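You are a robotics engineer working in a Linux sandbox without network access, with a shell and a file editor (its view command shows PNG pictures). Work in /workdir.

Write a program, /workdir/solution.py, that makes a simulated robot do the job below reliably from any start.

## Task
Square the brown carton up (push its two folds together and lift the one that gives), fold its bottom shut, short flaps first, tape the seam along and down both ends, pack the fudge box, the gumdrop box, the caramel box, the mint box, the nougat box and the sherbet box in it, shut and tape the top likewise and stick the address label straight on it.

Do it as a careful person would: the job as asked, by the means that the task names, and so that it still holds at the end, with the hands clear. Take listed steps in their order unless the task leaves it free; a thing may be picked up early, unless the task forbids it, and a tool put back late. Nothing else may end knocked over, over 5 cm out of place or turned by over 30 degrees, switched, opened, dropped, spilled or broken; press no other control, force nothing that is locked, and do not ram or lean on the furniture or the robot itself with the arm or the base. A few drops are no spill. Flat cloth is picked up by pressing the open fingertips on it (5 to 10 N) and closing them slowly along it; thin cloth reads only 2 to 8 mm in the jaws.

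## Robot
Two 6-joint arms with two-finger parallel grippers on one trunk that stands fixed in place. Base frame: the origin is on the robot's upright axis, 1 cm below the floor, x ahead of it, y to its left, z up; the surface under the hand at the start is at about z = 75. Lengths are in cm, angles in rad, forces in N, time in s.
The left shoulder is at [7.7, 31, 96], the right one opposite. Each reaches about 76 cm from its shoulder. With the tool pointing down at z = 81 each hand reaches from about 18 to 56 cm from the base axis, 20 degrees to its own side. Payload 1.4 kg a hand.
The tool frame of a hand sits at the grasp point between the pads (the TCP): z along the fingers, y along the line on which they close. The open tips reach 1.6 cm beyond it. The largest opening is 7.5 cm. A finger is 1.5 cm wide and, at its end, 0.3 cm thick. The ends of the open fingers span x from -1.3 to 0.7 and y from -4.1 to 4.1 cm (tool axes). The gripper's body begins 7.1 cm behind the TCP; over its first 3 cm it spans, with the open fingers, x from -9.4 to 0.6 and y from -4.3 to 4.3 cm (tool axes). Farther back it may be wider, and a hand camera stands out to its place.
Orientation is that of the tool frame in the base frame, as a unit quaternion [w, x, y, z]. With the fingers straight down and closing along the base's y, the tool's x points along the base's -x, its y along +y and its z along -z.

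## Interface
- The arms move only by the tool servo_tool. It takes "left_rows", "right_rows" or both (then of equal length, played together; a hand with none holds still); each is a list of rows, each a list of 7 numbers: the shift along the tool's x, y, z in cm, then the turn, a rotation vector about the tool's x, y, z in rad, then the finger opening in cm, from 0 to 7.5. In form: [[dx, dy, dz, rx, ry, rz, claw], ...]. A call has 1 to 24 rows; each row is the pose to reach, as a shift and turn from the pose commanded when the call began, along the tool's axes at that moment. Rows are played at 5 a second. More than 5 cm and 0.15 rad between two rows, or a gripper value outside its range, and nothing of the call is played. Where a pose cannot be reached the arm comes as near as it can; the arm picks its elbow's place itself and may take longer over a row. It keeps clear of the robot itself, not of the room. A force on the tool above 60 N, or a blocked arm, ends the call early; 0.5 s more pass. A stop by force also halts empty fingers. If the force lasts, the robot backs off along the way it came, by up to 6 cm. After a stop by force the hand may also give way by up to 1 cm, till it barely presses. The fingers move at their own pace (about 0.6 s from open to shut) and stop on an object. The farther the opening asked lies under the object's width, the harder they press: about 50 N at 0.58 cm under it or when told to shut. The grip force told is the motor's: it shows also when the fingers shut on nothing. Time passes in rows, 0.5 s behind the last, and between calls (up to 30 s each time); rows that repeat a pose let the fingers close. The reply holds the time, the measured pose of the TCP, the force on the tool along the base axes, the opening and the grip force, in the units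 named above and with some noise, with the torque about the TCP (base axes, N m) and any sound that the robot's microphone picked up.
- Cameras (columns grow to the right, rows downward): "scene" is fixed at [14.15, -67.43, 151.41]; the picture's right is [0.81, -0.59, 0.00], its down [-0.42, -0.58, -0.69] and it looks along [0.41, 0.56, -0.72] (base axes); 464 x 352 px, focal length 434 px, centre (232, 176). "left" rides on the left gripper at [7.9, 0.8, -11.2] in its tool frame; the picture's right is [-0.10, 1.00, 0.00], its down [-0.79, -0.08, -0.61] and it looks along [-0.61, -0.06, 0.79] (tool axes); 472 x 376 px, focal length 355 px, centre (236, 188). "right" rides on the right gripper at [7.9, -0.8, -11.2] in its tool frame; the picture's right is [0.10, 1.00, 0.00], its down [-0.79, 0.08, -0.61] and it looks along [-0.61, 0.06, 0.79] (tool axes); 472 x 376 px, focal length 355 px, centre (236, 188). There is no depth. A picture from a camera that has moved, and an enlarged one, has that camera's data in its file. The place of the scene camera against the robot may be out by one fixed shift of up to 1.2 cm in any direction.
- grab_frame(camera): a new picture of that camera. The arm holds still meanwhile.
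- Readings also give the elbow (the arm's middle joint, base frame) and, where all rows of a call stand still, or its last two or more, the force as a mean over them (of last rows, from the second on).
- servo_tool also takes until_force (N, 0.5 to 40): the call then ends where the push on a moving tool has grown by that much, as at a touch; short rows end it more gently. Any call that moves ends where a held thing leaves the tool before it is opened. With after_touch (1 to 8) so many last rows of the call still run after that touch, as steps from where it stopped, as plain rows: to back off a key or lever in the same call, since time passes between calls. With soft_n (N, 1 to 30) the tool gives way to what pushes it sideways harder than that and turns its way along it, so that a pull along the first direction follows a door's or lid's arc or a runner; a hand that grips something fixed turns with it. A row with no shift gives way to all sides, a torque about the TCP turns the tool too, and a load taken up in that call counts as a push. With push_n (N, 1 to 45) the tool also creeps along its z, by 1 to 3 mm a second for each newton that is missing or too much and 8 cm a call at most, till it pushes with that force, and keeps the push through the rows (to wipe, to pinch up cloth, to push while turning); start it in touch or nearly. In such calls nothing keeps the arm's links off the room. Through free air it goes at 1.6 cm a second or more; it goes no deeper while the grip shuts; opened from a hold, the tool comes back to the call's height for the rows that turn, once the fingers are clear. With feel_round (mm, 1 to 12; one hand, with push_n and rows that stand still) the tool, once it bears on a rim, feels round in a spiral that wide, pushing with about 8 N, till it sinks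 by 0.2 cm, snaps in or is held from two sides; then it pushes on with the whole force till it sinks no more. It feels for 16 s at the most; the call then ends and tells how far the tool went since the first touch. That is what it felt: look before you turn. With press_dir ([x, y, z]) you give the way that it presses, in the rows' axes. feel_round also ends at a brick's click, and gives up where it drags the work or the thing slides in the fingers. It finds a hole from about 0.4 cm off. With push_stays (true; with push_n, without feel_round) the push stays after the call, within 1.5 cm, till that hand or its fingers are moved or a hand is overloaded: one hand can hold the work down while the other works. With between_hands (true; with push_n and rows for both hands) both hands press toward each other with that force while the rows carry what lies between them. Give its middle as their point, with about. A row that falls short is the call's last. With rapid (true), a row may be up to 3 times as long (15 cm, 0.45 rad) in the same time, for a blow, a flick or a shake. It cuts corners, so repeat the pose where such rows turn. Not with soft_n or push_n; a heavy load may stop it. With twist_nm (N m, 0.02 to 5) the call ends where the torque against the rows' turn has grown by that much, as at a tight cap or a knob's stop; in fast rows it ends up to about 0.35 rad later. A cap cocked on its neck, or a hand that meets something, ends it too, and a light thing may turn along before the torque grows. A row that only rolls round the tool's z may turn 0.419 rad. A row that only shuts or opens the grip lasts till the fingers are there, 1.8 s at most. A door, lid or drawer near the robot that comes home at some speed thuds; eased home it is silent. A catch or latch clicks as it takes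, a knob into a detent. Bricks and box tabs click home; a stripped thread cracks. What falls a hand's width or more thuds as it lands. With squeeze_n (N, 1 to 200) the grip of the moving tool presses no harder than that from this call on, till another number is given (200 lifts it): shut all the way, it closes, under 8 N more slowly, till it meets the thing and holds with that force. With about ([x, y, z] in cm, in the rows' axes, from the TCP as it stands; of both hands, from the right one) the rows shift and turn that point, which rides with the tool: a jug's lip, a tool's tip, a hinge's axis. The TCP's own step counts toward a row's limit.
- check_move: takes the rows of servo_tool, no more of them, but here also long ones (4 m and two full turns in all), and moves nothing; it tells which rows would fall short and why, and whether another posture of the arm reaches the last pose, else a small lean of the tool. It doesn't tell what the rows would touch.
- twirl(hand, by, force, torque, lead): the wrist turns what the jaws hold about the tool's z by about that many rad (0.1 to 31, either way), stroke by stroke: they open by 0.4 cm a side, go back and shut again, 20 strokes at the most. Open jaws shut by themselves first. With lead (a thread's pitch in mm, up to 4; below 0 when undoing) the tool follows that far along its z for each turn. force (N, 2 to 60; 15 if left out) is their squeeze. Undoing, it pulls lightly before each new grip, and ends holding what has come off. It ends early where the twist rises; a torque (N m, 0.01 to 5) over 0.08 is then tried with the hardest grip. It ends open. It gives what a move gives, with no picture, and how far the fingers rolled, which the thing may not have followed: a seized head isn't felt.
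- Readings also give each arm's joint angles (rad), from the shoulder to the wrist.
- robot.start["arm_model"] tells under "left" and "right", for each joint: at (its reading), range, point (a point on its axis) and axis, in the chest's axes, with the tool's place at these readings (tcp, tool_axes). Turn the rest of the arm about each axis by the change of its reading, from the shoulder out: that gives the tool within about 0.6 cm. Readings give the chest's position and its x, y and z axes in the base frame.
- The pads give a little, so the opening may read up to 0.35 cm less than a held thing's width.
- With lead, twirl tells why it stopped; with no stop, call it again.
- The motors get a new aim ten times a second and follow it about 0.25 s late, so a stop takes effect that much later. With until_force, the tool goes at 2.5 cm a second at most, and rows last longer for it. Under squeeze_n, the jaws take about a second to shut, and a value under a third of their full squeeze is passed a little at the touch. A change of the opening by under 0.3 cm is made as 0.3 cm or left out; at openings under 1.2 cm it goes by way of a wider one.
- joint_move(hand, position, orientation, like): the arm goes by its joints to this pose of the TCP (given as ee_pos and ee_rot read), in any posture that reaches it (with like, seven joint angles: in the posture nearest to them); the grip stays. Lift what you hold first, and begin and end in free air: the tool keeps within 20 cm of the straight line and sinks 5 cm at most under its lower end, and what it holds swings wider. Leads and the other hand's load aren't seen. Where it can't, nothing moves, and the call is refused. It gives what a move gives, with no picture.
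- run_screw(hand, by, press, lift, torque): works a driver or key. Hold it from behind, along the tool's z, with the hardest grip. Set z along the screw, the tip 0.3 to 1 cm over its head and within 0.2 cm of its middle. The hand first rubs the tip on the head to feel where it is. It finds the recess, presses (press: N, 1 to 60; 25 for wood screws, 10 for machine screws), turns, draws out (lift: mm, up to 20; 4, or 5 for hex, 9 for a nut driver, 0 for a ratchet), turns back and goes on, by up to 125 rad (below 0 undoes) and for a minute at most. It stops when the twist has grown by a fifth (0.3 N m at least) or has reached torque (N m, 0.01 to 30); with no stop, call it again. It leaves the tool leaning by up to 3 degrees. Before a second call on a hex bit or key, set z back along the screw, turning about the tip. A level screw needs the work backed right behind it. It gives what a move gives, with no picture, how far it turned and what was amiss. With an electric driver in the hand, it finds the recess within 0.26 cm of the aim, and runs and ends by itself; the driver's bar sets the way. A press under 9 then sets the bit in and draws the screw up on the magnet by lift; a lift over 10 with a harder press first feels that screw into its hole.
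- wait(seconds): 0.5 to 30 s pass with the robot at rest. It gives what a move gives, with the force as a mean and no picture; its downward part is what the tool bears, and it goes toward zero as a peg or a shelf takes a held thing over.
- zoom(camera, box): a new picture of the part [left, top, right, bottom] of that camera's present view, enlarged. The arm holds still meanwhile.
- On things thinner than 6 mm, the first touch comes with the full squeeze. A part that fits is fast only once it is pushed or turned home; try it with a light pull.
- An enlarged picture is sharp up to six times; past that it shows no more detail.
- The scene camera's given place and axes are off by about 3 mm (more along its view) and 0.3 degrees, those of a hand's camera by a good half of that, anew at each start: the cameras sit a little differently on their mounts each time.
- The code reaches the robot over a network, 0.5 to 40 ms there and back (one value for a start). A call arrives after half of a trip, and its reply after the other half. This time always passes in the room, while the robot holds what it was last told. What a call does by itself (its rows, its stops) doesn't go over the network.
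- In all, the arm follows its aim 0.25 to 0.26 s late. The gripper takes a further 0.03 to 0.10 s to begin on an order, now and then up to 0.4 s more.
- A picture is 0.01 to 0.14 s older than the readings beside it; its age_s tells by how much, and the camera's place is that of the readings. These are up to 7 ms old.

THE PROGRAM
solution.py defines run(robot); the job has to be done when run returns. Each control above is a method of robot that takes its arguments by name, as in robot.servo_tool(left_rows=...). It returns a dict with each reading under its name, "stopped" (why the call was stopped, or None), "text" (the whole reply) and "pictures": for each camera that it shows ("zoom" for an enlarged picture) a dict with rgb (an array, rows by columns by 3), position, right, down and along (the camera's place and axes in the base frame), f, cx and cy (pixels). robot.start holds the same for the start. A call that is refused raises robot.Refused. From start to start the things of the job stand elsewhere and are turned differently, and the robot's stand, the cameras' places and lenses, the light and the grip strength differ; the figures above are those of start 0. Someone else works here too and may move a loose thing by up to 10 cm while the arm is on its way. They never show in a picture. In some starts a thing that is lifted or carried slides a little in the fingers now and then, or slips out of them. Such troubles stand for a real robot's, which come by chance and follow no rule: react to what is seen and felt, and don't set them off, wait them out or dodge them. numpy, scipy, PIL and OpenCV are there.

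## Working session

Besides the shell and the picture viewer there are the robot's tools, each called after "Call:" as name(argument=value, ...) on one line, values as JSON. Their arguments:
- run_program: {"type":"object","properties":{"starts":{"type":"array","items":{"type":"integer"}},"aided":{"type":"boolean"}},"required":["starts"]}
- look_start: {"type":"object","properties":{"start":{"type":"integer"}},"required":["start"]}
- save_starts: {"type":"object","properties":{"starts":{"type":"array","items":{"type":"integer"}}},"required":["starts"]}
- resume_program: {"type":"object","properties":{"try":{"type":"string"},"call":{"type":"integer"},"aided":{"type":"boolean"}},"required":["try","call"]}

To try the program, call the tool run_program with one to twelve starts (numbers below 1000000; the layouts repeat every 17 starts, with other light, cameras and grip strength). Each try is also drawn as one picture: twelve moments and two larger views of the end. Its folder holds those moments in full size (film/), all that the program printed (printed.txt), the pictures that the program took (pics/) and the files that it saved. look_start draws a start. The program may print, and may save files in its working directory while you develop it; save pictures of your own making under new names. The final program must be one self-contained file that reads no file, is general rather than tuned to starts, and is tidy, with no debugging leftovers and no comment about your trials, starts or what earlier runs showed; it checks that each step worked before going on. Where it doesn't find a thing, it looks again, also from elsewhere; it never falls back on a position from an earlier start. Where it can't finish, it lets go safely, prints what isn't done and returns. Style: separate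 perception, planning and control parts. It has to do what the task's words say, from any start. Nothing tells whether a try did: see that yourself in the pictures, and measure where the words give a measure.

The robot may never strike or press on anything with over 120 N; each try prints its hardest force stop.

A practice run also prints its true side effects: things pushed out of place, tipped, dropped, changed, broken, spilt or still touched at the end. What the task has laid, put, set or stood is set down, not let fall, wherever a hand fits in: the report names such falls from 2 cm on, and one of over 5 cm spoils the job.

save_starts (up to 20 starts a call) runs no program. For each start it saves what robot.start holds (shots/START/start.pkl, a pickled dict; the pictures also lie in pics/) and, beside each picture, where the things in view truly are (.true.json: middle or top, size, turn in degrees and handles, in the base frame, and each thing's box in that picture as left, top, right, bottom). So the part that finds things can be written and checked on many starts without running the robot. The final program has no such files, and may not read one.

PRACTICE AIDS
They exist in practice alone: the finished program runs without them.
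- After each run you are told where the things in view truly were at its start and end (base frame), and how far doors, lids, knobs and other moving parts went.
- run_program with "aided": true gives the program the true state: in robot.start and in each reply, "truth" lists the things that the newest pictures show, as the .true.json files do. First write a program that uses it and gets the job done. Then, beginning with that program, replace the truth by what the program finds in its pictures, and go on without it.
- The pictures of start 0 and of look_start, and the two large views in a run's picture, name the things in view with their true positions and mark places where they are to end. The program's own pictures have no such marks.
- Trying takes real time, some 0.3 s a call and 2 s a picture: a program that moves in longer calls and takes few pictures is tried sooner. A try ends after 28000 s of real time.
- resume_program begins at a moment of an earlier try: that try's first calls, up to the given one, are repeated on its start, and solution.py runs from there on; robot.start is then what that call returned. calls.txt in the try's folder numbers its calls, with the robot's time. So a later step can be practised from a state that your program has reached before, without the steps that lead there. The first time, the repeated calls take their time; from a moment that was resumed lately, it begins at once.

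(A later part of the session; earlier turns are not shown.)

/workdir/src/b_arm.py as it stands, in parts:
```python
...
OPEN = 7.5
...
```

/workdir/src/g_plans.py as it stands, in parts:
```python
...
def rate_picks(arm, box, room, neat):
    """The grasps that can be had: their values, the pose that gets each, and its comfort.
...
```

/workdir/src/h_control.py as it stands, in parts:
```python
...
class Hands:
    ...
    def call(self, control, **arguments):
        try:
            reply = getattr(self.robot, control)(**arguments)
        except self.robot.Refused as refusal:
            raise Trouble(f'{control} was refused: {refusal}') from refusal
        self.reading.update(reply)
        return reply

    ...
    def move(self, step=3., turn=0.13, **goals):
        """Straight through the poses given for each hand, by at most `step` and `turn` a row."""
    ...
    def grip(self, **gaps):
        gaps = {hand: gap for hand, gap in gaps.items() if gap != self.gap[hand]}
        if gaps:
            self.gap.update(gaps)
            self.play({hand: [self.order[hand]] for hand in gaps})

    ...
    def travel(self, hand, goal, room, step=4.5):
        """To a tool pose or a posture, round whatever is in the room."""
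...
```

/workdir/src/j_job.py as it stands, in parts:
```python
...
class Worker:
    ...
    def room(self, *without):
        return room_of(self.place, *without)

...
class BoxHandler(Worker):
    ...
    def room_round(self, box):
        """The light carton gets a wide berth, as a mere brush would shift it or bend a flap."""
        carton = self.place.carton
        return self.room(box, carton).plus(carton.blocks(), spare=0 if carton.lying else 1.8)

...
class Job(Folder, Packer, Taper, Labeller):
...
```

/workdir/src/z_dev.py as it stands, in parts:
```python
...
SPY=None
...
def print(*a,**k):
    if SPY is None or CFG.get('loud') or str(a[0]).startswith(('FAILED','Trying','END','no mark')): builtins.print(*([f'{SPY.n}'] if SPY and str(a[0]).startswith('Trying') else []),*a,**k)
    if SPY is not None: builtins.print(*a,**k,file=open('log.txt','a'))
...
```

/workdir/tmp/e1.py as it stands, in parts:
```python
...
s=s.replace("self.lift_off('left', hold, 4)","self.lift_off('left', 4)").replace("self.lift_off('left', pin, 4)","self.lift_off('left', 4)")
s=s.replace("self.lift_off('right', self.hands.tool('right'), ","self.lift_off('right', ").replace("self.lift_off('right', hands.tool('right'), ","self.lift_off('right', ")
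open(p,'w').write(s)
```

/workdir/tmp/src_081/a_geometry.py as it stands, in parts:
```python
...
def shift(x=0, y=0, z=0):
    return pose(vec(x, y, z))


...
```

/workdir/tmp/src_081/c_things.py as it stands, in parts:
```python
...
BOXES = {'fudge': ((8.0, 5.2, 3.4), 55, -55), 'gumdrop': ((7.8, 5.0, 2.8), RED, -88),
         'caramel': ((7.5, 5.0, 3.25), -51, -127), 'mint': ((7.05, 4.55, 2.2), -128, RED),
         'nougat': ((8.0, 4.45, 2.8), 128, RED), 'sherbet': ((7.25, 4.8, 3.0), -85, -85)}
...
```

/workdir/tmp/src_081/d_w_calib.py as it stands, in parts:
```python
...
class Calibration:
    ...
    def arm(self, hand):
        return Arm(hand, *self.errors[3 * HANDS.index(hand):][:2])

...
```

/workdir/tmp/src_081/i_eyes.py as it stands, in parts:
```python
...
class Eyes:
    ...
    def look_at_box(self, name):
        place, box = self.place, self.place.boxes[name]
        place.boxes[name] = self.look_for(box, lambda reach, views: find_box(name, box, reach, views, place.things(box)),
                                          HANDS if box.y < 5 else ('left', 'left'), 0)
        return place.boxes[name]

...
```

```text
truly, at the start (base frame, cm): brown carton middle [28.9, -15.3, 74.8], turned -89.0 degrees; fudge box middle [22.8, 5.4, 76.4], turned -159.0 degrees; brown carton inside top [24.5, -15.4, 83.5], turned -89.0 degrees; gumdrop box middle [23.9, 26.9, 76.1], turned 160.0 degrees; caramel box middle [33.2, 12.0, 76.3], turned 81.0 degrees; mint box middle [51.0, -12.5, 75.8], turned 180.0 degrees; nougat box middle [58.4, 13.0, 76.1], turned 2.0 degrees; sherbet box middle [39.7, 26.7, 76.2], turned 22.0 degrees; address label middle [49.4, -45.4, 82.2], turned -94.0 degrees; brown carton left wall middle [28.9, -11.8, 75.5], turned to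 2.0 degrees (shut 90.0, open 0.0); brown carton left top flap middle [37.9, -11.7, 75.5], turned to 0.0 degrees (shut 90.0, open 0.0); brown carton left bottom flap middle [19.9, -12.0, 75.5], turned to 0.0 degrees (shut 90.0, open 0.0); brown carton front top flap middle [38.3, -15.2, 74.8], turned to 0.0 degrees (shut 90.0, open 0.0); brown carton front bottom flap middle [19.6, -15.5, 74.8], turned to 0.0 degrees (shut 90.0, open 0.0); brown carton back wall middle [29.2, -32.3, 75.8], turned to 178.0 degrees (shut 90.0, open 0.0); brown carton back top flap middle [38.6, -32.2, 75.8], turned to 0.0 degrees (shut 90.0, open 0.0)
truly, at the end (base frame, cm): brown carton middle [28.9, -15.3, 74.8], turned -89.0 degrees; brown carton inside top [24.5, -15.4, 83.5], turned -89.0 degrees; gumdrop box middle [23.9, 26.9, 76.1], turned 160.0 degrees; caramel box middle [28.6, 14.6, 76.3], turned 82.0 degrees; mint box middle [51.0, -12.5, 75.8], turned 180.0 degrees; nougat box middle [58.4, 13.0, 76.1], turned 2.0 degrees; sherbet box middle [39.7, 26.7, 76.2], turned 22.0 degrees; address label middle [49.4, -45.4, 82.2], turned -94.0 degrees; brown carton left wall middle [28.9, -11.8, 75.5], turned to 2.0 degrees (shut 90.0, open 0.0); brown carton left top flap middle [37.9, -11.7, 75.5], turned to 0.0 degrees (shut 90.0, open 0.0); brown carton left bottom flap middle [19.9, -12.0, 75.5], turned to 0.0 degrees (shut 90.0, open 0.0); brown carton front top flap middle [38.3, -15.2, 74.8], turned to 0.0 degrees (shut 90.0, open 0.0)
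truly, parts that move: brown carton left wall turns from 90 (shut) to 0 (open) degrees: 2 at the start, 2 to 2 on the way, 2 at the end; brown carton left top flap turns from 90 (shut) to 0 (open) degrees: 0 at the start, 0 to 0 on the way, 0 at the end; brown carton left bottom flap turns from 90 (shut) to 0 (open) degrees: 0 at the start, 0 to 0 on the way, 0 at the end; brown carton front top flap turns from 90 (shut) to 0 (open) degrees: 0 at the start, 0 to 0 on the way, 0 at the end; brown carton front bottom flap turns from 90 (shut) to 0 (open) degrees: 0 at the start, 0 to 0 on the way, 0 at the end; brown carton back wall turns from 90 (shut) to 0 (open) degrees: 178 at the start, 178 to 178 on the way, 178 at the end; brown carton back top flap turns from 90 (shut) to 0 (open) degrees: 0 at the start, 0 to 0 on the way, 0 at the end; brown carton right bottom flap turns from 90 (shut) to 0 (open) degrees: -0 at the start, -0 to -0 on the way, -0 at the end
117 Trying again: the box is not to be seen
147 Trying again: the box is not to be seen
157 Trying again: the box is not to be seen
FAILED make room for the carton 164 Trouble('the box is not to be seen') look_for:1987 < look_at_box:1991 < g:2941 < g:2975 < fetch_box:2209

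start 8: the program ran to its end; ended at 325 s after 219 calls; force stops 0; side effects: parcel gumdrops broken; picture: runs/084_start8/film.png
truly, at the start (base frame, cm): brown carton middle [37.6, -18.5, 75.0], turned -105.0 degrees; fudge box middle [23.4, 3.3, 76.7], turned 134.0 degrees; brown carton inside top [33.3, -17.4, 83.7], turned -105.0 degrees; gumdrop box middle [29.7, 22.9, 76.4], turned -74.0 degrees; caramel box middle [46.5, 6.9, 76.6], turned 166.0 degrees; mint box middle [59.2, -0.8, 76.0], turned 99.0 degrees; nougat box middle [60.5, -10.2, 76.4], turned -6.0 degrees; sherbet box middle [32.9, 12.5, 76.5], turned 89.0 degrees; address label middle [58.2, -50.6, 82.4], turned -132.0 degrees; brown carton back bottom flap middle [24.1, -32.5, 76.0], turned to 0.0 degrees (shut 90.0, open 0.0); brown carton back wall middle [33.1, -34.9, 76.0], turned to 178.0 degrees (shut 90.0, open 0.0); brown carton front bottom flap middle [28.5, -16.1, 75.0], turned to 0.0 degrees (shut 90.0, open 0.0); brown carton left bottom flap middle [29.8, -12.8, 75.7], turned to 0.0 degrees (shut 90.0, open 0.0); brown carton left wall middle [38.5, -15.1, 75.7], turned to 2.0 degrees (shut 90.0, open 0.0); brown carton right bottom flap middle [23.5, -36.0, 75.3], turned to -0.0 degrees (shut 90.0, open 0.0); brown carton right wall middle [32.2, -38.3, 75.3], turned to 2.0 degrees (shut 90.0, open 0.0)
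truly, at the end (base frame, cm): fudge box middle [22.7, 0.1, 76.7], turned 135.0 degrees; brown carton inside top [33.3, -17.4, 83.7], turned -105.0 degrees; gumdrop box middle [35.8, 34.4, 76.4], turned -79.0 degrees; caramel box middle [46.5, 6.9, 76.6], turned 166.0 degrees; mint box middle [59.2, -0.8, 76.0], turned 99.0 degrees; nougat box middle [60.5, -10.2, 76.4], turned -6.0 degrees; sherbet box middle [32.9, 12.5, 76.5], turned 89.0 degrees; address label middle [58.2, -50.6, 82.4], turned -132.0 degrees; brown carton right bottom flap middle [23.5, -36.0, 75.3], turned to -0.0 degrees (shut 90.0, open 0.0); brown carton left bottom flap middle [29.8, -12.8, 75.7], turned to 0.0 degrees (shut 90.0, open 0.0); brown carton back bottom flap middle [24.1, -32.5, 76.0], turned to 0.0 degrees (shut 90.0, open 0.0); brown carton left wall middle [38.5, -15.1, 75.7], turned to 2.0 degrees (shut 90.0, open 0.0)
truly, parts that move: brown carton back bottom flap turns from 90 (shut) to 0 (open) degrees: 0 at the start, 0 to 0 on the way, 0 at the end; brown carton back wall turns from 90 (shut) to 0 (open) degrees: 178 at the start, 178 to 178 on the way, 178 at the end; brown carton front bottom flap turns from 90 (shut) to 0 (open) degrees: 0 at the start, 0 to 0 on the way, 0 at the end; brown carton left bottom flap turns from 90 (shut) to 0 (open) degrees: 0 at the start, 0 to 0 on the way, 0 at the end; brown carton left wall turns from 90 (shut) to 0 (open) degrees: 2 at the start, 2 to 2 on the way, 2 at the end; brown carton right bottom flap turns from 90 (shut) to 0 (open) degrees: -0 at the start, -0 to -0 on the way, -0 at the end; brown carton right wall turns from 90 (shut) to 0 (open) degrees: 2 at the start, 2 to 2 on the way, 2 at the end; brown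 carton left top flap turns from 90 (shut) to 0 (open) degrees: 0 at the start, 0 to 0 on the way, 0 at the end
135 Trying again: the fudge box is not well in the hand
168 Trying again: the fudge box is not well in the hand
FAILED make room for the carton 218 Trouble('the box is not to be seen') look_for:1987 < look_at_box:1991 < g:2941 < g:2975 < check_boxes:2004

start 9: the program ran to its end; ended at 220 s after 169 calls; force stops 0; side effects: none; picture: runs/084_start9/film.png
truly, at the start (base frame, cm): brown carton middle [47.4, -7.9, 73.6], turned -95.0 degrees; fudge box middle [37.1, 10.5, 75.2], turned 0.0 degrees; brown carton inside top [43.0, -7.5, 82.3], turned -95.0 degrees; gumdrop box middle [39.6, 21.1, 74.9], turned -3.0 degrees; caramel box middle [49.8, 20.9, 75.1], turned 105.0 degrees; mint box middle [71.9, 11.1, 74.6], turned -58.0 degrees; nougat box middle [51.1, 11.0, 74.9], turned 88.0 degrees; sherbet box middle [52.2, 33.8, 75.0], turned -160.0 degrees; address label middle [70.2, -36.0, 81.0], turned -91.0 degrees; brown carton back bottom flap middle [36.6, -24.0, 74.6], turned to 0.0 degrees (shut 90.0, open 0.0); brown carton front bottom flap middle [38.1, -7.1, 73.6], turned to 0.0 degrees (shut 90.0, open 0.0); brown carton left bottom flap middle [38.8, -3.6, 74.3], turned to 0.0 degrees (shut 90.0, open 0.0); brown carton right bottom flap middle [36.7, -27.5, 73.9], turned to -0.0 degrees (shut 90.0, open 0.0); brown carton back wall middle [46.0, -24.8, 74.6], turned to 178.0 degrees (shut 90.0, open 0.0); brown carton left wall middle [47.7, -4.4, 74.3], turned to 2.0 degrees (shut 90.0, open 0.0); brown carton right wall middle [45.7, -28.3, 73.9], turned to 2.0 degrees (shut 90.0, open 0.0)
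truly, at the end (base frame, cm): brown carton middle [47.4, -7.9, 73.6], turned -95.0 degrees; fudge box middle [37.1, 10.5, 75.2], turned 0.0 degrees; brown carton inside top [43.0, -7.5, 82.3], turned -95.0 degrees; gumdrop box middle [39.6, 21.1, 74.9], turned -3.0 degrees; caramel box middle [49.8, 20.9, 75.1], turned 105.0 degrees; mint box middle [71.9, 11.1, 74.6], turned -58.0 degrees; nougat box middle [51.1, 11.0, 74.9], turned 88.0 degrees; sherbet box middle [52.2, 33.8, 75.0], turned -160.0 degrees; address label middle [70.2, -36.0, 81.0], turned -91.0 degrees; red tape gun middle [59.6, -61.3, 76.3], turned 26.0 degrees; brown carton right wall middle [45.7, -28.3, 73.9], turned to 2.0 degrees (shut 90.0, open 0.0); brown carton right top flap middle [54.6, -29.1, 73.9], turned to -0.0 degrees (shut 90.0, open 0.0); brown carton back wall middle [46.0, -24.8, 74.6], turned to 178.0 degrees (shut 90.0, open 0.0); brown carton back top flap middle [55.3, -25.6, 74.6], turned to 0.0 degrees (shut 90.0, open 0.0); brown carton right bottom flap middle [36.7, -27.5, 73.9], turned to -0.0 degrees (shut 90.0, open 0.0); label feeder middle [72.8, -36.1, 77.2], turned -91.0 degrees
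truly, parts that move: brown carton back bottom flap turns from 90 (shut) to 0 (open) degrees: 0 at the start, 0 to 0 on the way, 0 at the end; brown carton front bottom flap turns from 90 (shut) to 0 (open) degrees: 0 at the start, 0 to 0 on the way, 0 at the end; brown carton left bottom flap turns from 90 (shut) to 0 (open) degrees: 0 at the start, 0 to 0 on the way, 0 at the end; brown carton right bottom flap turns from 90 (shut) to 0 (open) degrees: -0 at the start, -0 to -0 on the way, -0 at the end; brown carton back wall turns from 90 (shut) to 0 (open) degrees: 178 at the start, 178 to 178 on the way, 178 at the end; brown carton left wall turns from 90 (shut) to 0 (open) degrees: 2 at the start, 2 to 2 on the way, 2 at the end; brown carton right wall turns from 90 (shut) to 0 (open) degrees: 2 at the start, 2 to 2 on the way, 2 at the end; brown carton left top flap turns from 90 (shut) to 0 (open) degrees: 0 at the start, 0 to 0 on the way, 0 at the end
78 Trying again: a move was cut short (stopped in row 14 (right hand): the held thing left the tool; the commanded pose is now the measured one)
89 Trying again: there is no way to take hold of the tape gun
98 Trying again: there is no way to take hold of the tape gun
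102 Trying again: there is no way to take hold of the tape gun
111 Trying again: there is no way to take hold of the tape gun
120 Trying again: there is no way to take hold of the tape gun
129 Trying again: there is no way to take hold of the tape gun
133 Trying again: there is no way to take hold of the tape gun
142 Trying again: there is no way to take hold of the tape gun
151 Trying again: there is no way to take hold of the tape gun
160 Trying again: there is no way to take hold of the tape gun
164 Trying again: there is no way to take hold of the tape gun
FAILED lay the tape gun ready 168 NoWay('there is no way to take hold of the tape gun') best_of:1101 < plan_gun_grasp:1234 < take_gun:2304 < <lambda>:2329 < <lambda>:2095

start 11: the program ran to its end; ended at 508 s after 318 calls; force stops 0; side effects: parcel nougat broken; picture: runs/084_start11/film.png
truly, at the start (base frame, cm): brown carton middle [30.4, -11.6, 74.4], turned -94.0 degrees; fudge box middle [28.5, 24.2, 75.8], turned 90.0 degrees; brown carton inside top [25.9, -11.3, 83.1], turned -94.0 degrees; gumdrop box middle [47.1, 22.3, 75.6], turned -13.0 degrees; caramel box middle [51.7, -19.5, 75.7], turned 85.0 degrees; mint box middle [56.7, 6.0, 75.3], turned -159.0 degrees; nougat box middle [55.8, 17.9, 75.6], turned 116.0 degrees; sherbet box middle [56.7, -3.8, 75.6], turned -142.0 degrees; address label middle [45.9, -48.3, 81.7], turned -94.0 degrees; brown carton back wall middle [29.2, -28.6, 75.4], turned to 178.0 degrees (shut 90.0, open 0.0); brown carton back top flap middle [38.6, -29.2, 75.4], turned to 0.0 degrees (shut 90.0, open 0.0); brown carton right wall middle [29.0, -32.1, 74.7], turned to 2.0 degrees (shut 90.0, open 0.0); brown carton right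 top flap middle [38.0, -32.7, 74.7], turned to -0.0 degrees (shut 90.0, open 0.0); brown carton front top flap middle [39.7, -12.3, 74.4], turned to 0.0 degrees (shut 90.0, open 0.0); brown carton back bottom flap middle [19.9, -27.9, 75.4], turned to 0.0 degrees (shut 90.0, open 0.0); brown carton left wall middle [30.6, -8.1, 75.1], turned to 2.0 degrees (shut 90.0, open 0.0)
truly, at the end (base frame, cm): brown carton middle [39.1, 13.8, 74.4], turned -88.0 degrees; fudge box middle [35.0, 40.3, 75.8], turned 110.0 degrees; brown carton inside top [34.6, 13.6, 83.1], turned -88.0 degrees; gumdrop box middle [46.5, 38.8, 75.6], turned -76.0 degrees; caramel box middle [58.0, 21.1, 75.7], turned 85.0 degrees; mint box middle [38.1, 31.3, 75.3], turned -86.0 degrees; nougat box middle [51.5, 29.7, 75.6], turned 91.0 degrees; sherbet box middle [58.1, 38.8, 75.6], turned -81.0 degrees; address label middle [45.9, -48.3, 81.7], turned -94.0 degrees; brown carton left bottom flap middle [29.9, 16.9, 75.1], turned to 0.0 degrees (shut 90.0, open 0.0); brown carton front bottom flap middle [29.7, 13.4, 74.4], turned to 0.0 degrees (shut 90.0, open 0.0); brown carton back bottom flap middle [30.4, -3.6, 75.4], turned to 0.0 degrees (shut 90.0, open 0.0); brown carton right bottom flap middle [31.0, -7.1, 74.7], turned to -0.0 degrees (shut 90.0, open 0.0); brown carton left wall middle [38.9, 17.3, 75.1], turned to 2.0 degrees (shut 90.0, open 0.0); brown carton back wall middle [39.8, -3.2, 75.4], turned to 178.0 degrees (shut 90.0, open 0.0); brown carton right wall middle [39.9, -6.7, 74.7], turned to 2.0 degrees (shut 90.0, open 0.0)
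truly, parts that move: brown carton back wall turns from 90 (shut) to 0 (open) degrees: 178 at the start, 178 to 178 on the way, 178 at the end; brown carton back top flap turns from 90 (shut) to 0 (open) degrees: 0 at the start, 0 to 0 on the way, 0 at the end; brown carton right wall turns from 90 (shut) to 0 (open) degrees: 2 at the start, 2 to 2 on the way, 2 at the end; brown carton right top flap turns from 90 (shut) to 0 (open) degrees: -0 at the start, -0 to -0 on the way, -0 at the end; brown carton front top flap turns from 90 (shut) to 0 (open) degrees: 0 at the start, 0 to 0 on the way, 0 at the end; brown carton back bottom flap turns from 90 (shut) to 0 (open) degrees: 0 at the start, 0 to 0 on the way, 0 at the end; brown carton left wall turns from 90 (shut) to 0 (open) degrees: 2 at the start, 2 to 2 on the way, 2 at the end; brown carton right bottom flap turns from 90 (shut) to 0 (open) degrees: -0 at the start, -0 to -0 on the way, -0 at the end
FAILED square the carton up 317 Trouble('it did not work in several tries') until:2084 < shape:2089 < square_up:2451 < run:3018

start 12: the program ran to its end; ended at 1130 s after 684 calls; force stops 0; side effects: parcel gumdrops broken; parcel mints broken; parcel sherbets broken; parcel back bottom is still touched; picture: runs/084_start12/film.png
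truly, at the start (base frame, cm): brown carton middle [34.1, -14.7, 74.4], turned -96.0 degrees; fudge box middle [34.0, 10.4, 75.9], turned 105.0 degrees; brown carton inside top [29.7, -14.2, 83.1], turned -96.0 degrees; gumdrop box middle [49.0, 21.6, 75.6], turned -122.0 degrees; caramel box middle [59.3, -8.4, 75.8], turned -159.0 degrees; mint box middle [60.1, 9.9, 75.3], turned -52.0 degrees; nougat box middle [27.5, 20.9, 75.6], turned 156.0 degrees; sherbet box middle [51.2, 4.9, 75.7], turned 179.0 degrees; address label middle [48.0, -51.9, 81.7], turned -96.0 degrees; brown carton left wall middle [34.5, -11.2, 75.1], turned to 2.0 degrees (shut 90.0, open 0.0); brown carton back wall middle [32.2, -31.5, 75.4], turned to 178.0 degrees (shut 90.0, open 0.0); brown carton front top flap middle [43.5, -15.7, 74.4], turned to 0.0 degrees (shut 90.0, open 0.0); brown carton front bottom flap middle [24.8, -13.6, 74.4], turned to 0.0 degrees (shut 90.0, open 0.0); brown carton left top flap middle [43.5, -12.2, 75.1], turned to 0.0 degrees (shut 90.0, open 0.0); brown carton left bottom flap middle [25.6, -10.2, 75.1], turned to 0.0 degrees (shut 90.0, open 0.0); brown carton back top flap middle [41.5, -32.6, 75.4], turned to 0.0 degrees (shut 90.0, open 0.0)
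truly, at the end (base frame, cm): brown carton middle [36.9, -11.0, 87.9], turned -51.0 degrees; fudge box middle [53.9, 34.4, 75.9], turned 95.0 degrees; brown carton inside top [43.6, -5.5, 92.3], turned -51.0 degrees; gumdrop box middle [42.4, 26.9, 75.6], turned -95.0 degrees; caramel box middle [59.0, 19.0, 75.8], turned -102.0 degrees; mint box middle [32.1, 37.2, 75.3], turned -51.0 degrees; nougat box middle [42.9, 36.1, 75.6], turned -81.0 degrees; sherbet box middle [52.5, 25.4, 75.7], turned -96.0 degrees; address label middle [48.0, -51.9, 81.7], turned -96.0 degrees; brown carton right bottom flap middle [48.3, -11.5, 92.2], turned to 93.8 degrees (shut 90.0, open 0.0); brown carton back bottom flap middle [46.6, -2.2, 92.8], turned to 90.4 degrees (shut 90.0, open 0.0); brown carton back wall middle [49.9, 0.5, 87.8], turned to 87.9 degrees (shut 90.0, open 0.0); brown carton front bottom flap middle [38.2, -10.0, 96.9], turned to 21.3 degrees (shut 90.0, open 0.0); brown carton left bottom flap middle [38.6, 0.9, 92.1], turned to 94.9 degrees (shut 90.0, open 0.0); brown carton right top flap middle [51.1, -14.7, 78.8], turned to 0.0 degrees (shut 90.0, open 0.0); brown carton back top flap middle [49.3, 0.0, 78.4], turned to 9.7 degrees (shut 90.0, open 0.0)
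truly, parts that move: brown carton left wall turns from 90 (shut) to 0 (open) degrees: 2 at the start, 2 to 135 on the way, 92.1 at the end; brown carton back wall turns from 90 (shut) to 0 (open) degrees: 178 at the start, 45 to 178 on the way, 87.9 at the end; brown carton front top flap turns from 90 (shut) to 0 (open) degrees: 0 at the start, 0 to 1.2 on the way, 1 at the end; brown carton front bottom flap turns from 90 (shut) to 0 (open) degrees: 0 at the start, -3 to 40.1 on the way, 21.3 at the end; brown carton left top flap turns from 90 (shut) to 0 (open) degrees: 0 at the start, 0 to 0 on the way, -0 at the end; brown carton left bottom flap turns from 90 (shut) to 0 (open) degrees: 0 at the start, 0 to 149.3 on the way, 94.9 at the end; brown carton back top flap turns from 90 (shut) to 0 (open) degrees: 0 at the start, 0 to 9.7 on the way, 9.7 at the end; brown carton back bottom flap turns from 90 (shut) to 0 (open) degrees: 0 at the start, -16.9 to 90.4 on the way, 90.4 at the end
186 Trying again: the sherbet box is not well in the hand
223 Trying again: something lies where the sherbet box is to go
257 Trying again: something lies where the sherbet box is to go
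292 Trying again: something lies where the sherbet box is to go
322 Trying again: a move was cut short (stopped in row 6 (left hand): the held thing left the tool; the commanded pose is now the measured one)
378 Trying again: the mint box is not well in the hand
FAILED fold the long bottom flaps 683 Trouble('it did not work in several tries') until:2084 < shape:2089 < fold_near_flap:2685 < fold_long_bottom_flaps:2692 < run:3018

start 13: the program ran to its end; ended at 342 s after 221 calls; force stops 0; side effects: none; picture: runs/084_start13/film.png
truly, at the start (base frame, cm): brown carton middle [40.6, -4.5, 73.3], turned -95.0 degrees; fudge box middle [58.2, 24.9, 74.7], turned 73.0 degrees; brown carton inside top [36.2, -4.1, 81.9], turned -95.0 degrees; gumdrop box middle [30.4, 27.7, 74.4], turned 48.0 degrees; caramel box middle [35.7, 16.3, 74.6], turned -63.0 degrees; mint box middle [46.1, 28.1, 74.2], turned 93.0 degrees; nougat box middle [65.1, 12.2, 74.4], turned 136.0 degrees; sherbet box middle [58.8, -7.6, 74.5], turned -169.0 degrees; address label middle [55.5, -41.4, 80.6], turned -95.0 degrees; brown carton left bottom flap middle [32.0, -0.2, 74.0], turned to 0.0 degrees (shut 90.0, open 0.0); brown carton left wall middle [40.9, -1.0, 74.0], turned to 2.0 degrees (shut 90.0, open 0.0); brown carton front bottom flap middle [31.3, -3.7, 73.3], turned to 0.0 degrees (shut 90.0, open 0.0); brown carton back bottom flap middle [29.8, -20.6, 74.2], turned to 0.0 degrees (shut 90.0, open 0.0); brown carton left top flap middle [49.9, -1.7, 74.0], turned to 0.0 degrees (shut 90.0, open 0.0); brown carton right bottom flap middle [29.9, -24.1, 73.6], turned to -0.0 degrees (shut 90.0, open 0.0); brown carton back wall middle [39.2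, -21.4, 74.2], turned to 178.0 degrees (shut 90.0, open 0.0)
truly, at the end (base frame, cm): fudge box middle [58.2, 24.9, 74.7], turned 73.0 degrees; brown carton inside top [36.2, -4.1, 81.9], turned -95.0 degrees; gumdrop box middle [49.7, 45.9, 74.4], turned 115.0 degrees; caramel box middle [37.7, 47.8, 74.6], turned -60.0 degrees; mint box middle [46.1, 28.1, 74.2], turned 93.0 degrees; nougat box middle [51.7, 37.1, 74.4], turned 95.0 degrees; sherbet box middle [58.9, -7.5, 74.5], turned -162.0 degrees; address label middle [55.5, -41.4, 80.6], turned -95.0 degrees; brown carton left bottom flap middle [32.0, -0.2, 74.0], turned to 0.0 degrees (shut 90.0, open 0.0); brown carton front bottom flap middle [31.3, -3.7, 73.3], turned to 0.0 degrees (shut 90.0, open 0.0); brown carton left wall middle [40.9, -1.0, 74.0], turned to 2.0 degrees (shut 90.0, open 0.0); brown carton left top flap middle [49.9, -1.7, 74.0], turned to 0.0 degrees (shut 90.0, open 0.0)
truly, parts that move: brown carton left bottom flap turns from 90 (shut) to 0 (open) degrees: 0 at the start, 0 to 0 on the way, 0 at the end; brown carton left wall turns from 90 (shut) to 0 (open) degrees: 2 at the start, 2 to 2 on the way, 2 at the end; brown carton front bottom flap turns from 90 (shut) to 0 (open) degrees: 0 at the start, 0 to 0 on the way, 0 at the end; brown carton back bottom flap turns from 90 (shut) to 0 (open) degrees: 0 at the start, 0 to 0 on the way, 0 at the end; brown carton left top flap turns from 90 (shut) to 0 (open) degrees: 0 at the start, 0 to 0 on the way, 0 at the end; brown carton right bottom flap turns from 90 (shut) to 0 (open) degrees: -0 at the start, -0 to -0 on the way, -0 at the end; brown carton back wall turns from 90 (shut) to 0 (open) degrees: 178 at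 the start, 178 to 178 on the way, 178 at the end; brown carton right wall turns from 90 (shut) to 0 (open) degrees: 2 at the start, 2 to 2 on the way, 2 at the end
158 Trying again: a move was cut short (stopped in row 5 (left hand): the held thing left the tool; the commanded pose is now the measured one)
FAILED make room for the carton 220 Trouble('the box is not to be seen') look_for:1987 < look_at_box:1991 < g:2941 < g:2975 < check_boxes:2004

start 14: the program ran to its end; ended at 465 s after 280 calls; force stops 0; side effects: none; picture: runs/084_start14/film.png
truly, at the start (base frame, cm): fudge box middle [53.2, 22.4, 76.0], turned -127.0 degrees; brown carton inside top [44.4, -3.1, 83.3], turned -87.0 degrees; gumdrop box middle [42.6, 36.7, 75.8], turned -137.0 degrees; caramel box middle [61.4, 36.7, 76.0], turned -79.0 degrees; mint box middle [39.3, 25.2, 75.5], turned -94.0 degrees; nougat box middle [67.9, 14.8, 75.8], turned -3.0 degrees; sherbet box middle [72.3, 2.1, 75.9], turned -174.0 degrees; address label middle [68.4, -37.6, 82.0], turned -87.0 degrees; brown carton front bottom flap middle [39.4, -3.3, 74.6], turned to 0.0 degrees (shut 90.0, open 0.0); brown carton left bottom flap middle [39.7, 0.2, 75.3], turned to 0.0 degrees (shut 90.0, open 0.0); brown carton back bottom flap middle [40.2, -20.3, 75.6], turned to 0.0 degrees (shut 90.0, open 0.0); brown carton right bottom flap middle [40.8, -23.8, 74.9], turned to -0.0 degrees (shut 90.0, open 0.0); brown carton left wall middle [48.7, 0.6, 75.3], turned to 2.0 degrees (shut 90.0, open 0.0); brown carton back wall middle [49.6, -19.9, 75.6], turned to 178.0 degrees (shut 90.0, open 0.0); brown carton right wall middle [49.7, -23.4, 74.9], turned to 2.0 degrees (shut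 90.0, open 0.0); brown carton left top flap middle [57.6, 1.0, 75.3], turned to 0.0 degrees (shut 90.0, open 0.0)
truly, at the end (base frame, cm): brown carton middle [48.8, -2.9, 74.6], turned -87.0 degrees; fudge box middle [37.3, 47.7, 76.0], turned -61.0 degrees; brown carton inside top [44.4, -3.1, 83.3], turned -87.0 degrees; gumdrop box middle [42.6, 36.7, 75.8], turned -137.0 degrees; caramel box middle [61.4, 36.7, 76.0], turned -79.0 degrees; mint box middle [47.7, 49.1, 75.5], turned -65.0 degrees; nougat box middle [51.5, 28.1, 75.8], turned 88.0 degrees; sherbet box middle [68.4, 7.4, 75.9], turned -171.0 degrees; address label middle [68.4, -37.6, 82.0], turned -87.0 degrees; brown carton left top flap middle [57.6, 1.0, 75.3], turned to 0.0 degrees (shut 90.0, open 0.0); brown carton left wall middle [48.7, 0.6, 75.3], turned to 2.0 degrees (shut 90.0, open 0.0); brown carton front top flap middle [58.2, -2.5, 74.6], turned to 0.0 degrees (shut 90.0, open 0.0); brown carton left bottom flap middle [39.7, 0.2, 75.3], turned to 0.0 degrees (shut 90.0, open 0.0); brown carton front bottom flap middle [39.4, -3.3, 74.6], turned to 0.0 degrees (shut 90.0, open 0.0); leaflet middle [91.1, 0.5, 87.7], turned -87.0 degrees; brown carton back top flap middle [59.0, -19.5, 75.6], turned to 0.0 degrees (shut 90.0, open 0.0)
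truly, parts that move: brown carton front bottom flap turns from 90 (shut) to 0 (open) degrees: 0 at the start, 0 to 0 on the way, 0 at the end; brown carton left bottom flap turns from 90 (shut) to 0 (open) degrees: 0 at the start, 0 to 0 on the way, 0 at the end; brown carton back bottom flap turns from 90 (shut) to 0 (open) degrees: 0 at the start, 0 to 0 on the way, 0 at the end; brown carton right bottom flap turns from 90 (shut) to 0 (open) degrees: -0 at the start, -0 to -0 on the way, -0 at the end; brown carton left wall turns from 90 (shut) to 0 (open) degrees: 2 at the start, 2 to 2 on the way, 2 at the end; brown carton back wall turns from 90 (shut) to 0 (open) degrees: 178 at the start, 178 to 178 on the way, 178 at the end; brown carton right wall turns from 90 (shut) to 0 (open) degrees: 2 at the start, 2 to 2 on the way, 2 at the end; brown carton left top flap turns from 90 (shut) to 0 (open) degrees: 0 at the start, 0 to 0 on the way, 0 at the end
FAILED make room for the carton 279 Trouble('it did not work in several tries') until:2084 < gather_boxes:2238 < run:3018

start 15: the program ran to its end; ended at 636 s after 336 calls; force stops 0; side effects: parcel back bottom is still touched; picture: runs/084_start15/film.png
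truly, at the start (base frame, cm): brown carton middle [33.2, 3.5, 74.8], turned -82.0 degrees; fudge box middle [32.3, 29.4, 76.3], turned -21.0 degrees; brown carton inside top [28.8, 2.9, 83.4], turned -82.0 degrees; gumdrop box middle [52.6, 30.8, 76.0], turned 96.0 degrees; caramel box middle [68.1, 30.2, 76.2], turned -135.0 degrees; mint box middle [42.2, 23.6, 75.7], turned -89.0 degrees; nougat box middle [39.2, 41.5, 76.0], turned 2.0 degrees; sherbet box middle [62.8, -7.2, 76.1], turned -81.0 degrees; address label middle [59.9, -27.1, 82.1], turned -75.0 degrees; brown carton front bottom flap middle [23.9, 2.2, 74.8], turned to 0.0 degrees (shut 90.0, open 0.0); brown carton left bottom flap middle [23.8, 5.7, 75.4], turned to 0.0 degrees (shut 90.0, open 0.0); brown carton back bottom flap middle [26.3, -14.7, 75.7], turned to 0.0 degrees (shut 90.0, open 0.0); brown carton left wall middle [32.7, 7.0, 75.4], turned to 2.0 degrees (shut 90.0, open 0.0); brown carton back wall middle [35.6, -13.3, 75.7], turned to 178.0 degrees (shut 90.0, open 0.0); brown carton front top flap middle [42.5, 4.8, 74.8], turned to 0.0 degrees (shut 90.0, open 0.0); brown carton left top flap middle [41.6, 8.2, 75.4], turned to 0.0 degrees (shut 90.0, open 0.0)
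truly, at the end (base frame, cm): brown carton middle [34.4, -10.5, 88.2], turned -56.0 degrees; fudge box middle [32.3, 29.4, 76.3], turned -21.0 degrees; brown carton inside top [41.7, -5.6, 92.5], turned -56.0 degrees; gumdrop box middle [52.6, 30.8, 76.0], turned 96.0 degrees; caramel box middle [68.1, 30.2, 76.2], turned -135.0 degrees; mint box middle [42.2, 23.6, 75.7], turned -89.0 degrees; nougat box middle [39.2, 41.5, 76.0], turned 2.0 degrees; sherbet box middle [48.0, 50.1, 76.1], turned -57.0 degrees; address label middle [59.9, -27.1, 82.1], turned -75.0 degrees; brown carton right bottom flap middle [45.7, -12.0, 92.2], turned to 95.8 degrees (shut 90.0, open 0.0); brown carton back bottom flap middle [45.0, -2.7, 92.9], turned to 90.5 degrees (shut 90.0, open 0.0); brown carton right wall middle [48.2, -15.6, 88.0], turned to 92.1 degrees (shut 90.0, open 0.0); brown carton front bottom flap middle [35.9, -9.5, 97.2], turned to 21.4 degrees (shut 90.0, open 0.0); brown carton back wall middle [48.5, -0.3, 87.8], turned to 87.9 degrees (shut 90.0, open 0.0); brown carton left bottom flap middle [37.2, 1.3, 92.1], turned to 97.7 degrees (shut 90.0, open 0.0); brown carton right top flap middle [47.9, -15.5, 79.0], turned to 2.4 degrees (shut 90.0, open 0.0)
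truly, parts that move: brown carton front bottom flap turns from 90 (shut) to 0 (open) degrees: 0 at the start, -14.2 to 40.4 on the way, 21.4 at the end; brown carton left bottom flap turns from 90 (shut) to 0 (open) degrees: 0 at the start, -0.3 to 151.6 on the way, 97.7 at the end; brown carton back bottom flap turns from 90 (shut) to 0 (open) degrees: 0 at the start, -21.1 to 90.5 on the way, 90.5 at the end; brown carton left wall turns from 90 (shut) to 0 (open) degrees: 2 at the start, 2 to 107.3 on the way, 92.1 at the end; brown carton back wall turns from 90 (shut) to 0 (open) degrees: 178 at the start, 45 to 178 on the way, 87.9 at the end; brown carton front top flap turns from 90 (shut) to 0 (open) degrees: 0 at the start, -4.1 to 1.3 on the way, -4.1 at the end; brown carton left top flap turns from 90 (shut) to 0 (open) degrees: 0 at the start, -0.1 to 0 on the way, 0 at the end; brown carton back top flap turns from 90 (shut) to 0 (open) degrees: 0 at the start, 0 to 1.4 on the way, 1.4 at the end
FAILED fold the long bottom flaps 335 Trouble('it did not work in several tries') until:2084 < shape:2089 < fold_near_flap:2685 < fold_long_bottom_flaps:2692 < run:3018

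start 16: the program ran to its end; ended at 588 s after 363 calls; force stops 0; side effects: none; picture: runs/084_start16/film.png
truly, at the start (base frame, cm): brown carton middle [40.2, -1.2, 73.9], turned -80.0 degrees; fudge box middle [34.8, 20.0, 75.5], turned -2.0 degrees; brown carton inside top [35.8, -1.9, 82.6], turned -80.0 degrees; gumdrop box middle [50.8, 34.1, 75.2], turned -110.0 degrees; caramel box middle [60.0, 11.3, 75.4], turned -106.0 degrees; mint box middle [45.3, 17.8, 74.9], turned -117.0 degrees; nougat box middle [57.4, 23.6, 75.2], turned -157.0 degrees; sherbet box middle [64.0, -6.2, 75.3], turned 159.0 degrees; address label middle [65.3, -45.4, 81.3], turned -66.0 degrees; brown carton back bottom flap middle [33.9, -19.5, 74.9], turned to 0.0 degrees (shut 90.0, open 0.0); brown carton front bottom flap middle [31.0, -2.8, 73.9], turned to 0.0 degrees (shut 90.0, open 0.0); brown carton left bottom flap middle [30.8, 0.8, 74.6], turned to 0.0 degrees (shut 90.0, open 0.0); brown carton back wall middle [43.1, -17.9, 74.9], turned to 178.0 degrees (shut 90.0, open 0.0); brown carton left wall middle [39.6, 2.3, 74.6], turned to 2.0 degrees (shut 90.0, open 0.0); brown carton back top flap middle [52.4, -16.3, 74.9], turned to 0.0 degrees (shut 90.0, open 0.0); brown carton front top flap middle [49.5, 0.4, 73.9], turned to 0.0 degrees (shut 90.0, open 0.0)
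truly, at the end (base frame, cm): 
truly, parts that move: brown carton back bottom flap turns from 90 (shut) to 0 (open) degrees: 0 at the start, 0 to 0 on the way, 0 at the end; brown carton front bottom flap turns from 90 (shut) to 0 (open) degrees: 0 at the start, 0 to 0 on the way, 0 at the end; brown carton left bottom flap turns from 90 (shut) to 0 (open) degrees: 0 at the start, 0 to 0 on the way, 0 at the end; brown carton back wall turns from 90 (shut) to 0 (open) degrees: 178 at the start, 178 to 178 on the way, 178 at the end; brown carton left wall turns from 90 (shut) to 0 (open) degrees: 2 at the start, 2 to 2 on the way, 2 at the end; brown carton back top flap turns from 90 (shut) to 0 (open) degrees: 0 at the start, 0 to 0.4 on the way, 0.4 at the end; brown carton front top flap turns from 90 (shut) to 0 (open) degrees: 0 at the start, 0 to 0 on the way, -0 at the end; brown carton left top flap turns from 90 (shut) to 0 (open) degrees: 0 at the start, 0 to 0.4 on the way, 0.3 at the end
155 Trying again: something lies where the caramel box is to go
FAILED square the carton up 362 Trouble('it did not work in several tries') until:2084 < shape:2089 < square_up:2451 < run:3018
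```

```bash
cd /workdir
for s in 1 8 11 12; do echo == $s; grep -B2 -A2 crack runs/084_start$s/log.txt | cut -c1-130; done; grep -h gripped runs/084_start*/log.txt | awk '{printf "%s ",$4}'
```

```text
== 1
   141 . take_box:5 | l tip -17.7 10.8 5.7 lag -0.1 -0.1 -0.6 F 0 -0 1 g7.5
   143 . take_box:9 | l tip -17.8 11.1 1.9 lag -0.0 -0.4 -1.0 F 0 1 1 g7.5
   [150] heard: crack
   [150] stopped in row 2 (left hand): the held thing left the tool; the commanded pose is now the measured one
   154 gripped 4.1 7.8
--
   218 . take_box:5 | l tip -27.3 19.9 5.5 lag -0.2 -0.2 -1.1 F 0 0 1 g7.5
   220 . take_box:9 | l tip -27.4 19.8 0.7 lag -0.4 -0.2 -1.0 F 0 -2 2 g7.5
   [227] heard: crack
   [227] stopped in row 2 (left hand): the held thing left the tool; the commanded pose is now the measured one
   230 gripped 4.29 13.7
== 8
   92 . take_box:5 | l tip -46.1 -18.8 4.4 lag -0.0 -0.3 -0.3 F -0 -1 1 g7.5
   94 . take_box:9 | l tip -46.1 -18.9 0.6 lag 0.0 -0.5 -0.3 F -0 -1 0 g7.5
   [101] heard: crack
   [101] stopped in row 2 (left hand): the held thing left the tool; the commanded pose is now the measured one
   103 gripped 4.85 9.6
== 11
   141 . take_box:5 | l tip -40.0 25.0 4.7 lag -0.2 -0.3 -0.4 F -0 0 1 g7.5
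   143 . take_box:9 | l tip -40.3 24.6 1.4 lag -0.2 -0.3 -0.9 F 1 1 1 g7.5
   [151] heard: crack
   [151] stopped in row 2 (left hand): the held thing left the tool; the commanded pose is now the measured one
   154 gripped 3.65 8.7
== 12
   145 . take_box:5 | l tip -45.9 12.0 5.6 lag -0.4 -0.6 -1.3 F 1 -0 2 g7.5
   147 . take_box:9 | l tip -46.2 11.3 0.8 lag -0.5 -0.6 -1.3 F 1 -0 3 g7.5
   [155] heard: crack
   [155] stopped in row 2 (left hand): the held thing left the tool; the commanded pose is now the measured one
   157 gripped 4.62 8.6
--
   170 . take_box:5 | l tip -28.0 15.7 6.5 lag -0.6 -0.7 -2.3 F 0 0 1 g7.5
   172 . take_box:9 | l tip -28.8 15.2 0.7 lag -0.5 -0.8 -2.4 F 0 -3 2 g7.5
   [179] heard: crack
   [179] stopped in row 2 (left hand): the held thing left the tool; the commanded pose is now the measured one
   [183] stopped in row 2 (left hand): the held thing left the tool; the commanded pose is now the measured one
--
   362 . take_box:5 | l tip -38.3 26.3 6.1 lag -0.5 -0.3 -1.8 F 1 3 1 g7.5
   364 . take_box:9 | l tip -38.6 26.1 1.0 lag -0.7 -0.5 -2.0 F -1 0 3 g7.5
   [371] heard: crack
   [374] stopped in row 2 (left hand): the held thing left the tool; the commanded pose is now the measured one
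   376 gripped 3.51 10.6
13.9 45.9 14.8 9.8 7.8 10.0 13.7 9.9 8.1 13.0 8.7 7.8 8.9 10.6 8.1 9.7 8.6 1.8 11.4 7.7 7.8 10.3 9.7 10.6 8.5 8.6 9.0 10.2 9.6 9.1 14.3 13.4 12.1 16.5 10.5 11.2 13.6 7.8 46.2 9.4 9.5 9.7 10.9 10.3 9.6 0.4 0.6 7.9 
```

```bash
cd /workdir && sed -n 143,155p runs/084_start1/calls.txt | cut -c1-200; grep -B3 -A2 "gripped.* 4[56]\.[0-9]$" runs/084_start*/log.txt | cut -c1-150; cat tmp/x.py | head -40; ls runs | tail -20 | tr '\n' ' '; tail -25 runs/083_start*/log.txt | cut -c1-250 | head -40
```

```text
143 242.4 s servo_tool
144 243.5 s servo_tool
145 244.6 s servo_tool
146 245.7 s servo_tool
147 246.7 s servo_tool
148 247.6 s servo_tool
149 248.5 s servo_tool
150 250.2 s servo_tool
151 251.1 s servo_tool
152 252.2 s servo_tool
153 253.4 s servo_tool
154 254.3 s servo_tool
155 256.0 s servo_tool
runs/084_start0/log.txt-   116 . take_box:5 | l tip -41.9 2.2 5.1 lag 0.0 -0.2 -0.8 F 0 2 1 g7.5
runs/084_start0/log.txt-   118 . take_box:9 | l tip -41.9 2.1 0.7 lag -0.0 -0.2 -0.8 F -1 1 0 g7.5
runs/084_start0/log.txt-   [125] stopped in row 2 (left hand): the held thing left the tool; the commanded pose is now the measured one
runs/084_start0/log.txt:   125 gripped 4.42 45.9
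runs/084_start0/log.txt-   126 . take_box:11 | l tip -42.1 1.5 5.2 lag 0.1 0.5 0.5 F 0 -1 -2 g4.4
runs/084_start0/log.txt-   128 . move_box:6 | l tip -62.7 -0.5 1.8 lag -0.1 -0.4 -1.1 F -0 -0 1 g4.4
--
runs/084_start16/log.txt-   258 . take_box:5 | l tip -1.6 17.3 5.5 lag -0.2 -0.2 -1.1 F 1 -1 1 g7.5
runs/084_start16/log.txt-   260 . take_box:9 | l tip -1.7 17.4 1.5 lag -0.5 -0.4 -1.6 F 1 1 1 g7.5
runs/084_start16/log.txt-   [267] stopped in row 2 (left hand): the held thing left the tool; the commanded pose is now the measured one
runs/084_start16/log.txt:   267 gripped 4.77 46.2
runs/084_start16/log.txt-   268 . take_box:11 | l tip -1.9 16.6 4.9 lag 0.1 0.6 1.0 F -1 -2 -3 g4.8
runs/084_start16/log.txt-   270 . move_box:6 | l tip -41.0 27.1 1.3 lag -0.9 0.0 -0.3 F -1 -1 1 g4.8
_steps=Job.steps
def _exp(s):
    hands=s.hands; name='fudge'; box=s.eyes.look_at_box(name)
    _,picks,comfort=rate_picks(hands.arm['left'],box,s.room_round(box),True); pick=picks[comfort.argmax()]
    hands.grip(left=OPEN); hands.travel('left',shift(z=5)@pick,s.room()); hands.move(left=shift(z=-.4)@pick,step=1.2)
    print('END width',box.size[1],SPY.truth['fudge box']['size'])
    def go(gaps,**k):
        t=hands.reading['clock']; r=hands.call('servo_tool',left_rows=[[0,0,0,0,0,0,float(g)] for g in gaps],**k)
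        return f"{gaps[-1]:.2f}>{r['clock']-t:.1f}:{r['left_finger_gap']}/{r['left_finger_force']}"+('CRACK' if 'crack' in r['text'] else '')
    for sq in (200,7):
        go([7.5],squeeze_n=200)
        print('END',sq,go([5.4],squeeze_n=sq),*[go([g+.5,g],squeeze_n=sq) for g in np.arange(5.3,4.99,-.04)],'|',*[go([5.55,5.05],squeeze_n=sq) for g in range(14)])
    print('END fast',*[go([7.5,5.05],squeeze_n=200) for g in range(10)])
    for g in np.arange(5.0,4.6,-.04):
        o=go([5.55,g],squeeze_n=200); print('END',o)
        if 'CRACK' in o: break
Job.steps=lambda s:_steps(s)[:2]+[('exp',lambda:_exp(s))]
summary=lambda:None
081_start2 081_start3 081_start4 081_start5 081_start6 081_start9 082_start12 083_start12 084_start0 084_start1 084_start11 084_start12 084_start13 084_start14 084_start15 084_start16 084_start6 084_start7 084_start8 084_start9    89 fudge (34.3,10.5,16) [8.  5.2 3.4] (array([-0.2,  0.2,  0. ]), 1, [5.2, 8.0, 3.4])
   92 . _exp:3 | l tip -33.6 -2.3 0.6 lag -0.1 -0.2 -0.5 F 0 0 1 g7.5
END width 5.225078433133215 [5.2, 8.0, 3.4]
   [106] stopped in row 2 (left hand): the held thing left the tool; the commanded pose is now the measured one
   [115] stopped in row 2 (left hand): the held thing left the tool; the commanded pose is now the measured one
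END 200 5.40>0.9:5.4/0.1 5.30>1.1:5.29/0.1 5.26>1.3:5.29/0.6 5.22>1.4:5.18/0.7 5.18>0.9:5.18/1.1 5.14>1.3:5.03/6.9 5.10>1.6:5.03/7.6 5.06>1.3:5.11/4.1 5.02>0.9:5.11/4.4 | 5.05>1.5:5.03/8.3 5.05>1.4:5.11/4.0 5.05>0.9:5.11/4.2 5.05>1.3:5.03/8.2 5.05>0.
   [129] stopped in row 2 (left hand): the held thing left the tool; the commanded pose is now the measured one
   [139] heard: crack
END 7 5.40>1.7:5.4/0.0 5.30>1.0:5.22/0.2 5.26>1.3:5.25/0.2 5.22>0.9:5.14/2.3 5.18>1.3:5.14/2.5 5.14>1.4:5.11/3.4 5.10>0.9:5.11/4.0 5.06>0.9:5.11/4.5 5.02>1.5:5.03/7.1 | 5.05>1.4:5.07/6.1 5.05>0.9:5.07/5.9 5.05>1.2:5.07/6.4 5.05>0.9:5.07/6.0 5.05>1.5:
END fast 5.05>1.3:5.11/0.1 5.05>1.3:5.11/0.0 5.05>1.3:5.11/0.0 5.05>1.4:5.11/0.1 5.05>1.3:5.11/0.0 5.05>1.3:5.11/0.0 5.05>1.3:5.11/0.1 5.05>1.4:5.11/0.0 5.05>1.3:5.11/0.1 5.05>1.7:5.11/0.0
END 5.00>1.3:5.0/0.1
END 4.96>1.2:5.0/0.2
END 4.92>0.9:4.88/0.1
END 4.88>1.3:4.88/0.1
END 4.84>1.3:4.88/0.1
END 4.80>1.4:4.77/0.1
END 4.76>1.3:4.77/0.0
END 4.72>1.5:4.66/0.0
END 4.68>1.3:4.66/0.0
END 4.64>1.4:4.66/0.0
END 4.60>1.5:4.59/0.1
#2 exp @161 2s
```

```bash
cd /workdir && cat > tmp/x.py <<'E'
_steps=Job.steps
def _exp(s):
    hands=s.hands; k=int(SPY.truth['fudge box']['centre'][0]*10)
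    def go(gaps,dz=0,**k):
        t=hands.reading['clock']; r=hands.call('servo_tool',left_rows=[[0,0,dz*(i%2),0,0,0,float(g)] for i,g in enumerate(gaps,len(gaps)+1)],**k)
        return f"{r['clock']-t:.1f}:{r['left_finger_gap']-W[0]:.2f}/{r['left_finger_force']:.0f}"+('S' if r['stopped'] else '')+(' CRACK' if 'crack' in r['text'] else '')
    W=[0]; n=0
    for name in BOXES:
        try:
            box=s.eyes.look_at_box(name)
            _,picks,comfort=rate_picks(hands.arm['left'],box,s.room_round(box),True); pick=picks[comfort.argmax()]
            hands.grip(left=OPEN); hands.travel('left',shift(z=5)@pick,s.room()); hands.move(left=shift(z=-.4)@pick,step=1.2)
        except Exception as e: print('X skip',name,e); continue
        w=W[0]=min(SPY.truth[name+' box']['size'][:2]); g=w-.15; mode=('sep','ramp','two')[(k+n)%3]; n+=1; out=[]
        go([w+.8]); go([w+.45])
        for i in range(14):
            if mode=='two': go([g+.6]); go([g+.2]); o=go([g+.5,g])
            if mode=='sep': go([g+.33]); o=go([g])
            if mode=='ramp': go([g+.66]); o=go(np.linspace(g+.6,g,11),.03)
            out.append(o)
            if 'CRACK' in o: break
        else:
            out.append('| static')
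            for g in np.arange(w-.25,w-.9,-.1):
                go([g+.33]); out.append(go([g]))
                if 'CRACK' in out[-1]: break
        print('X',name,w,mode,*out)
        hands.gap['left']=0; hands.grip(left=OPEN); hands.move(left=shift(z=5)@pick)
        if n==4: break
Job.steps=lambda s:_steps(s)[:1]+[('exp',lambda:_exp(s))]
summary=lambda:None
E
./build tmp/x.py
```

```text
(no output)
```

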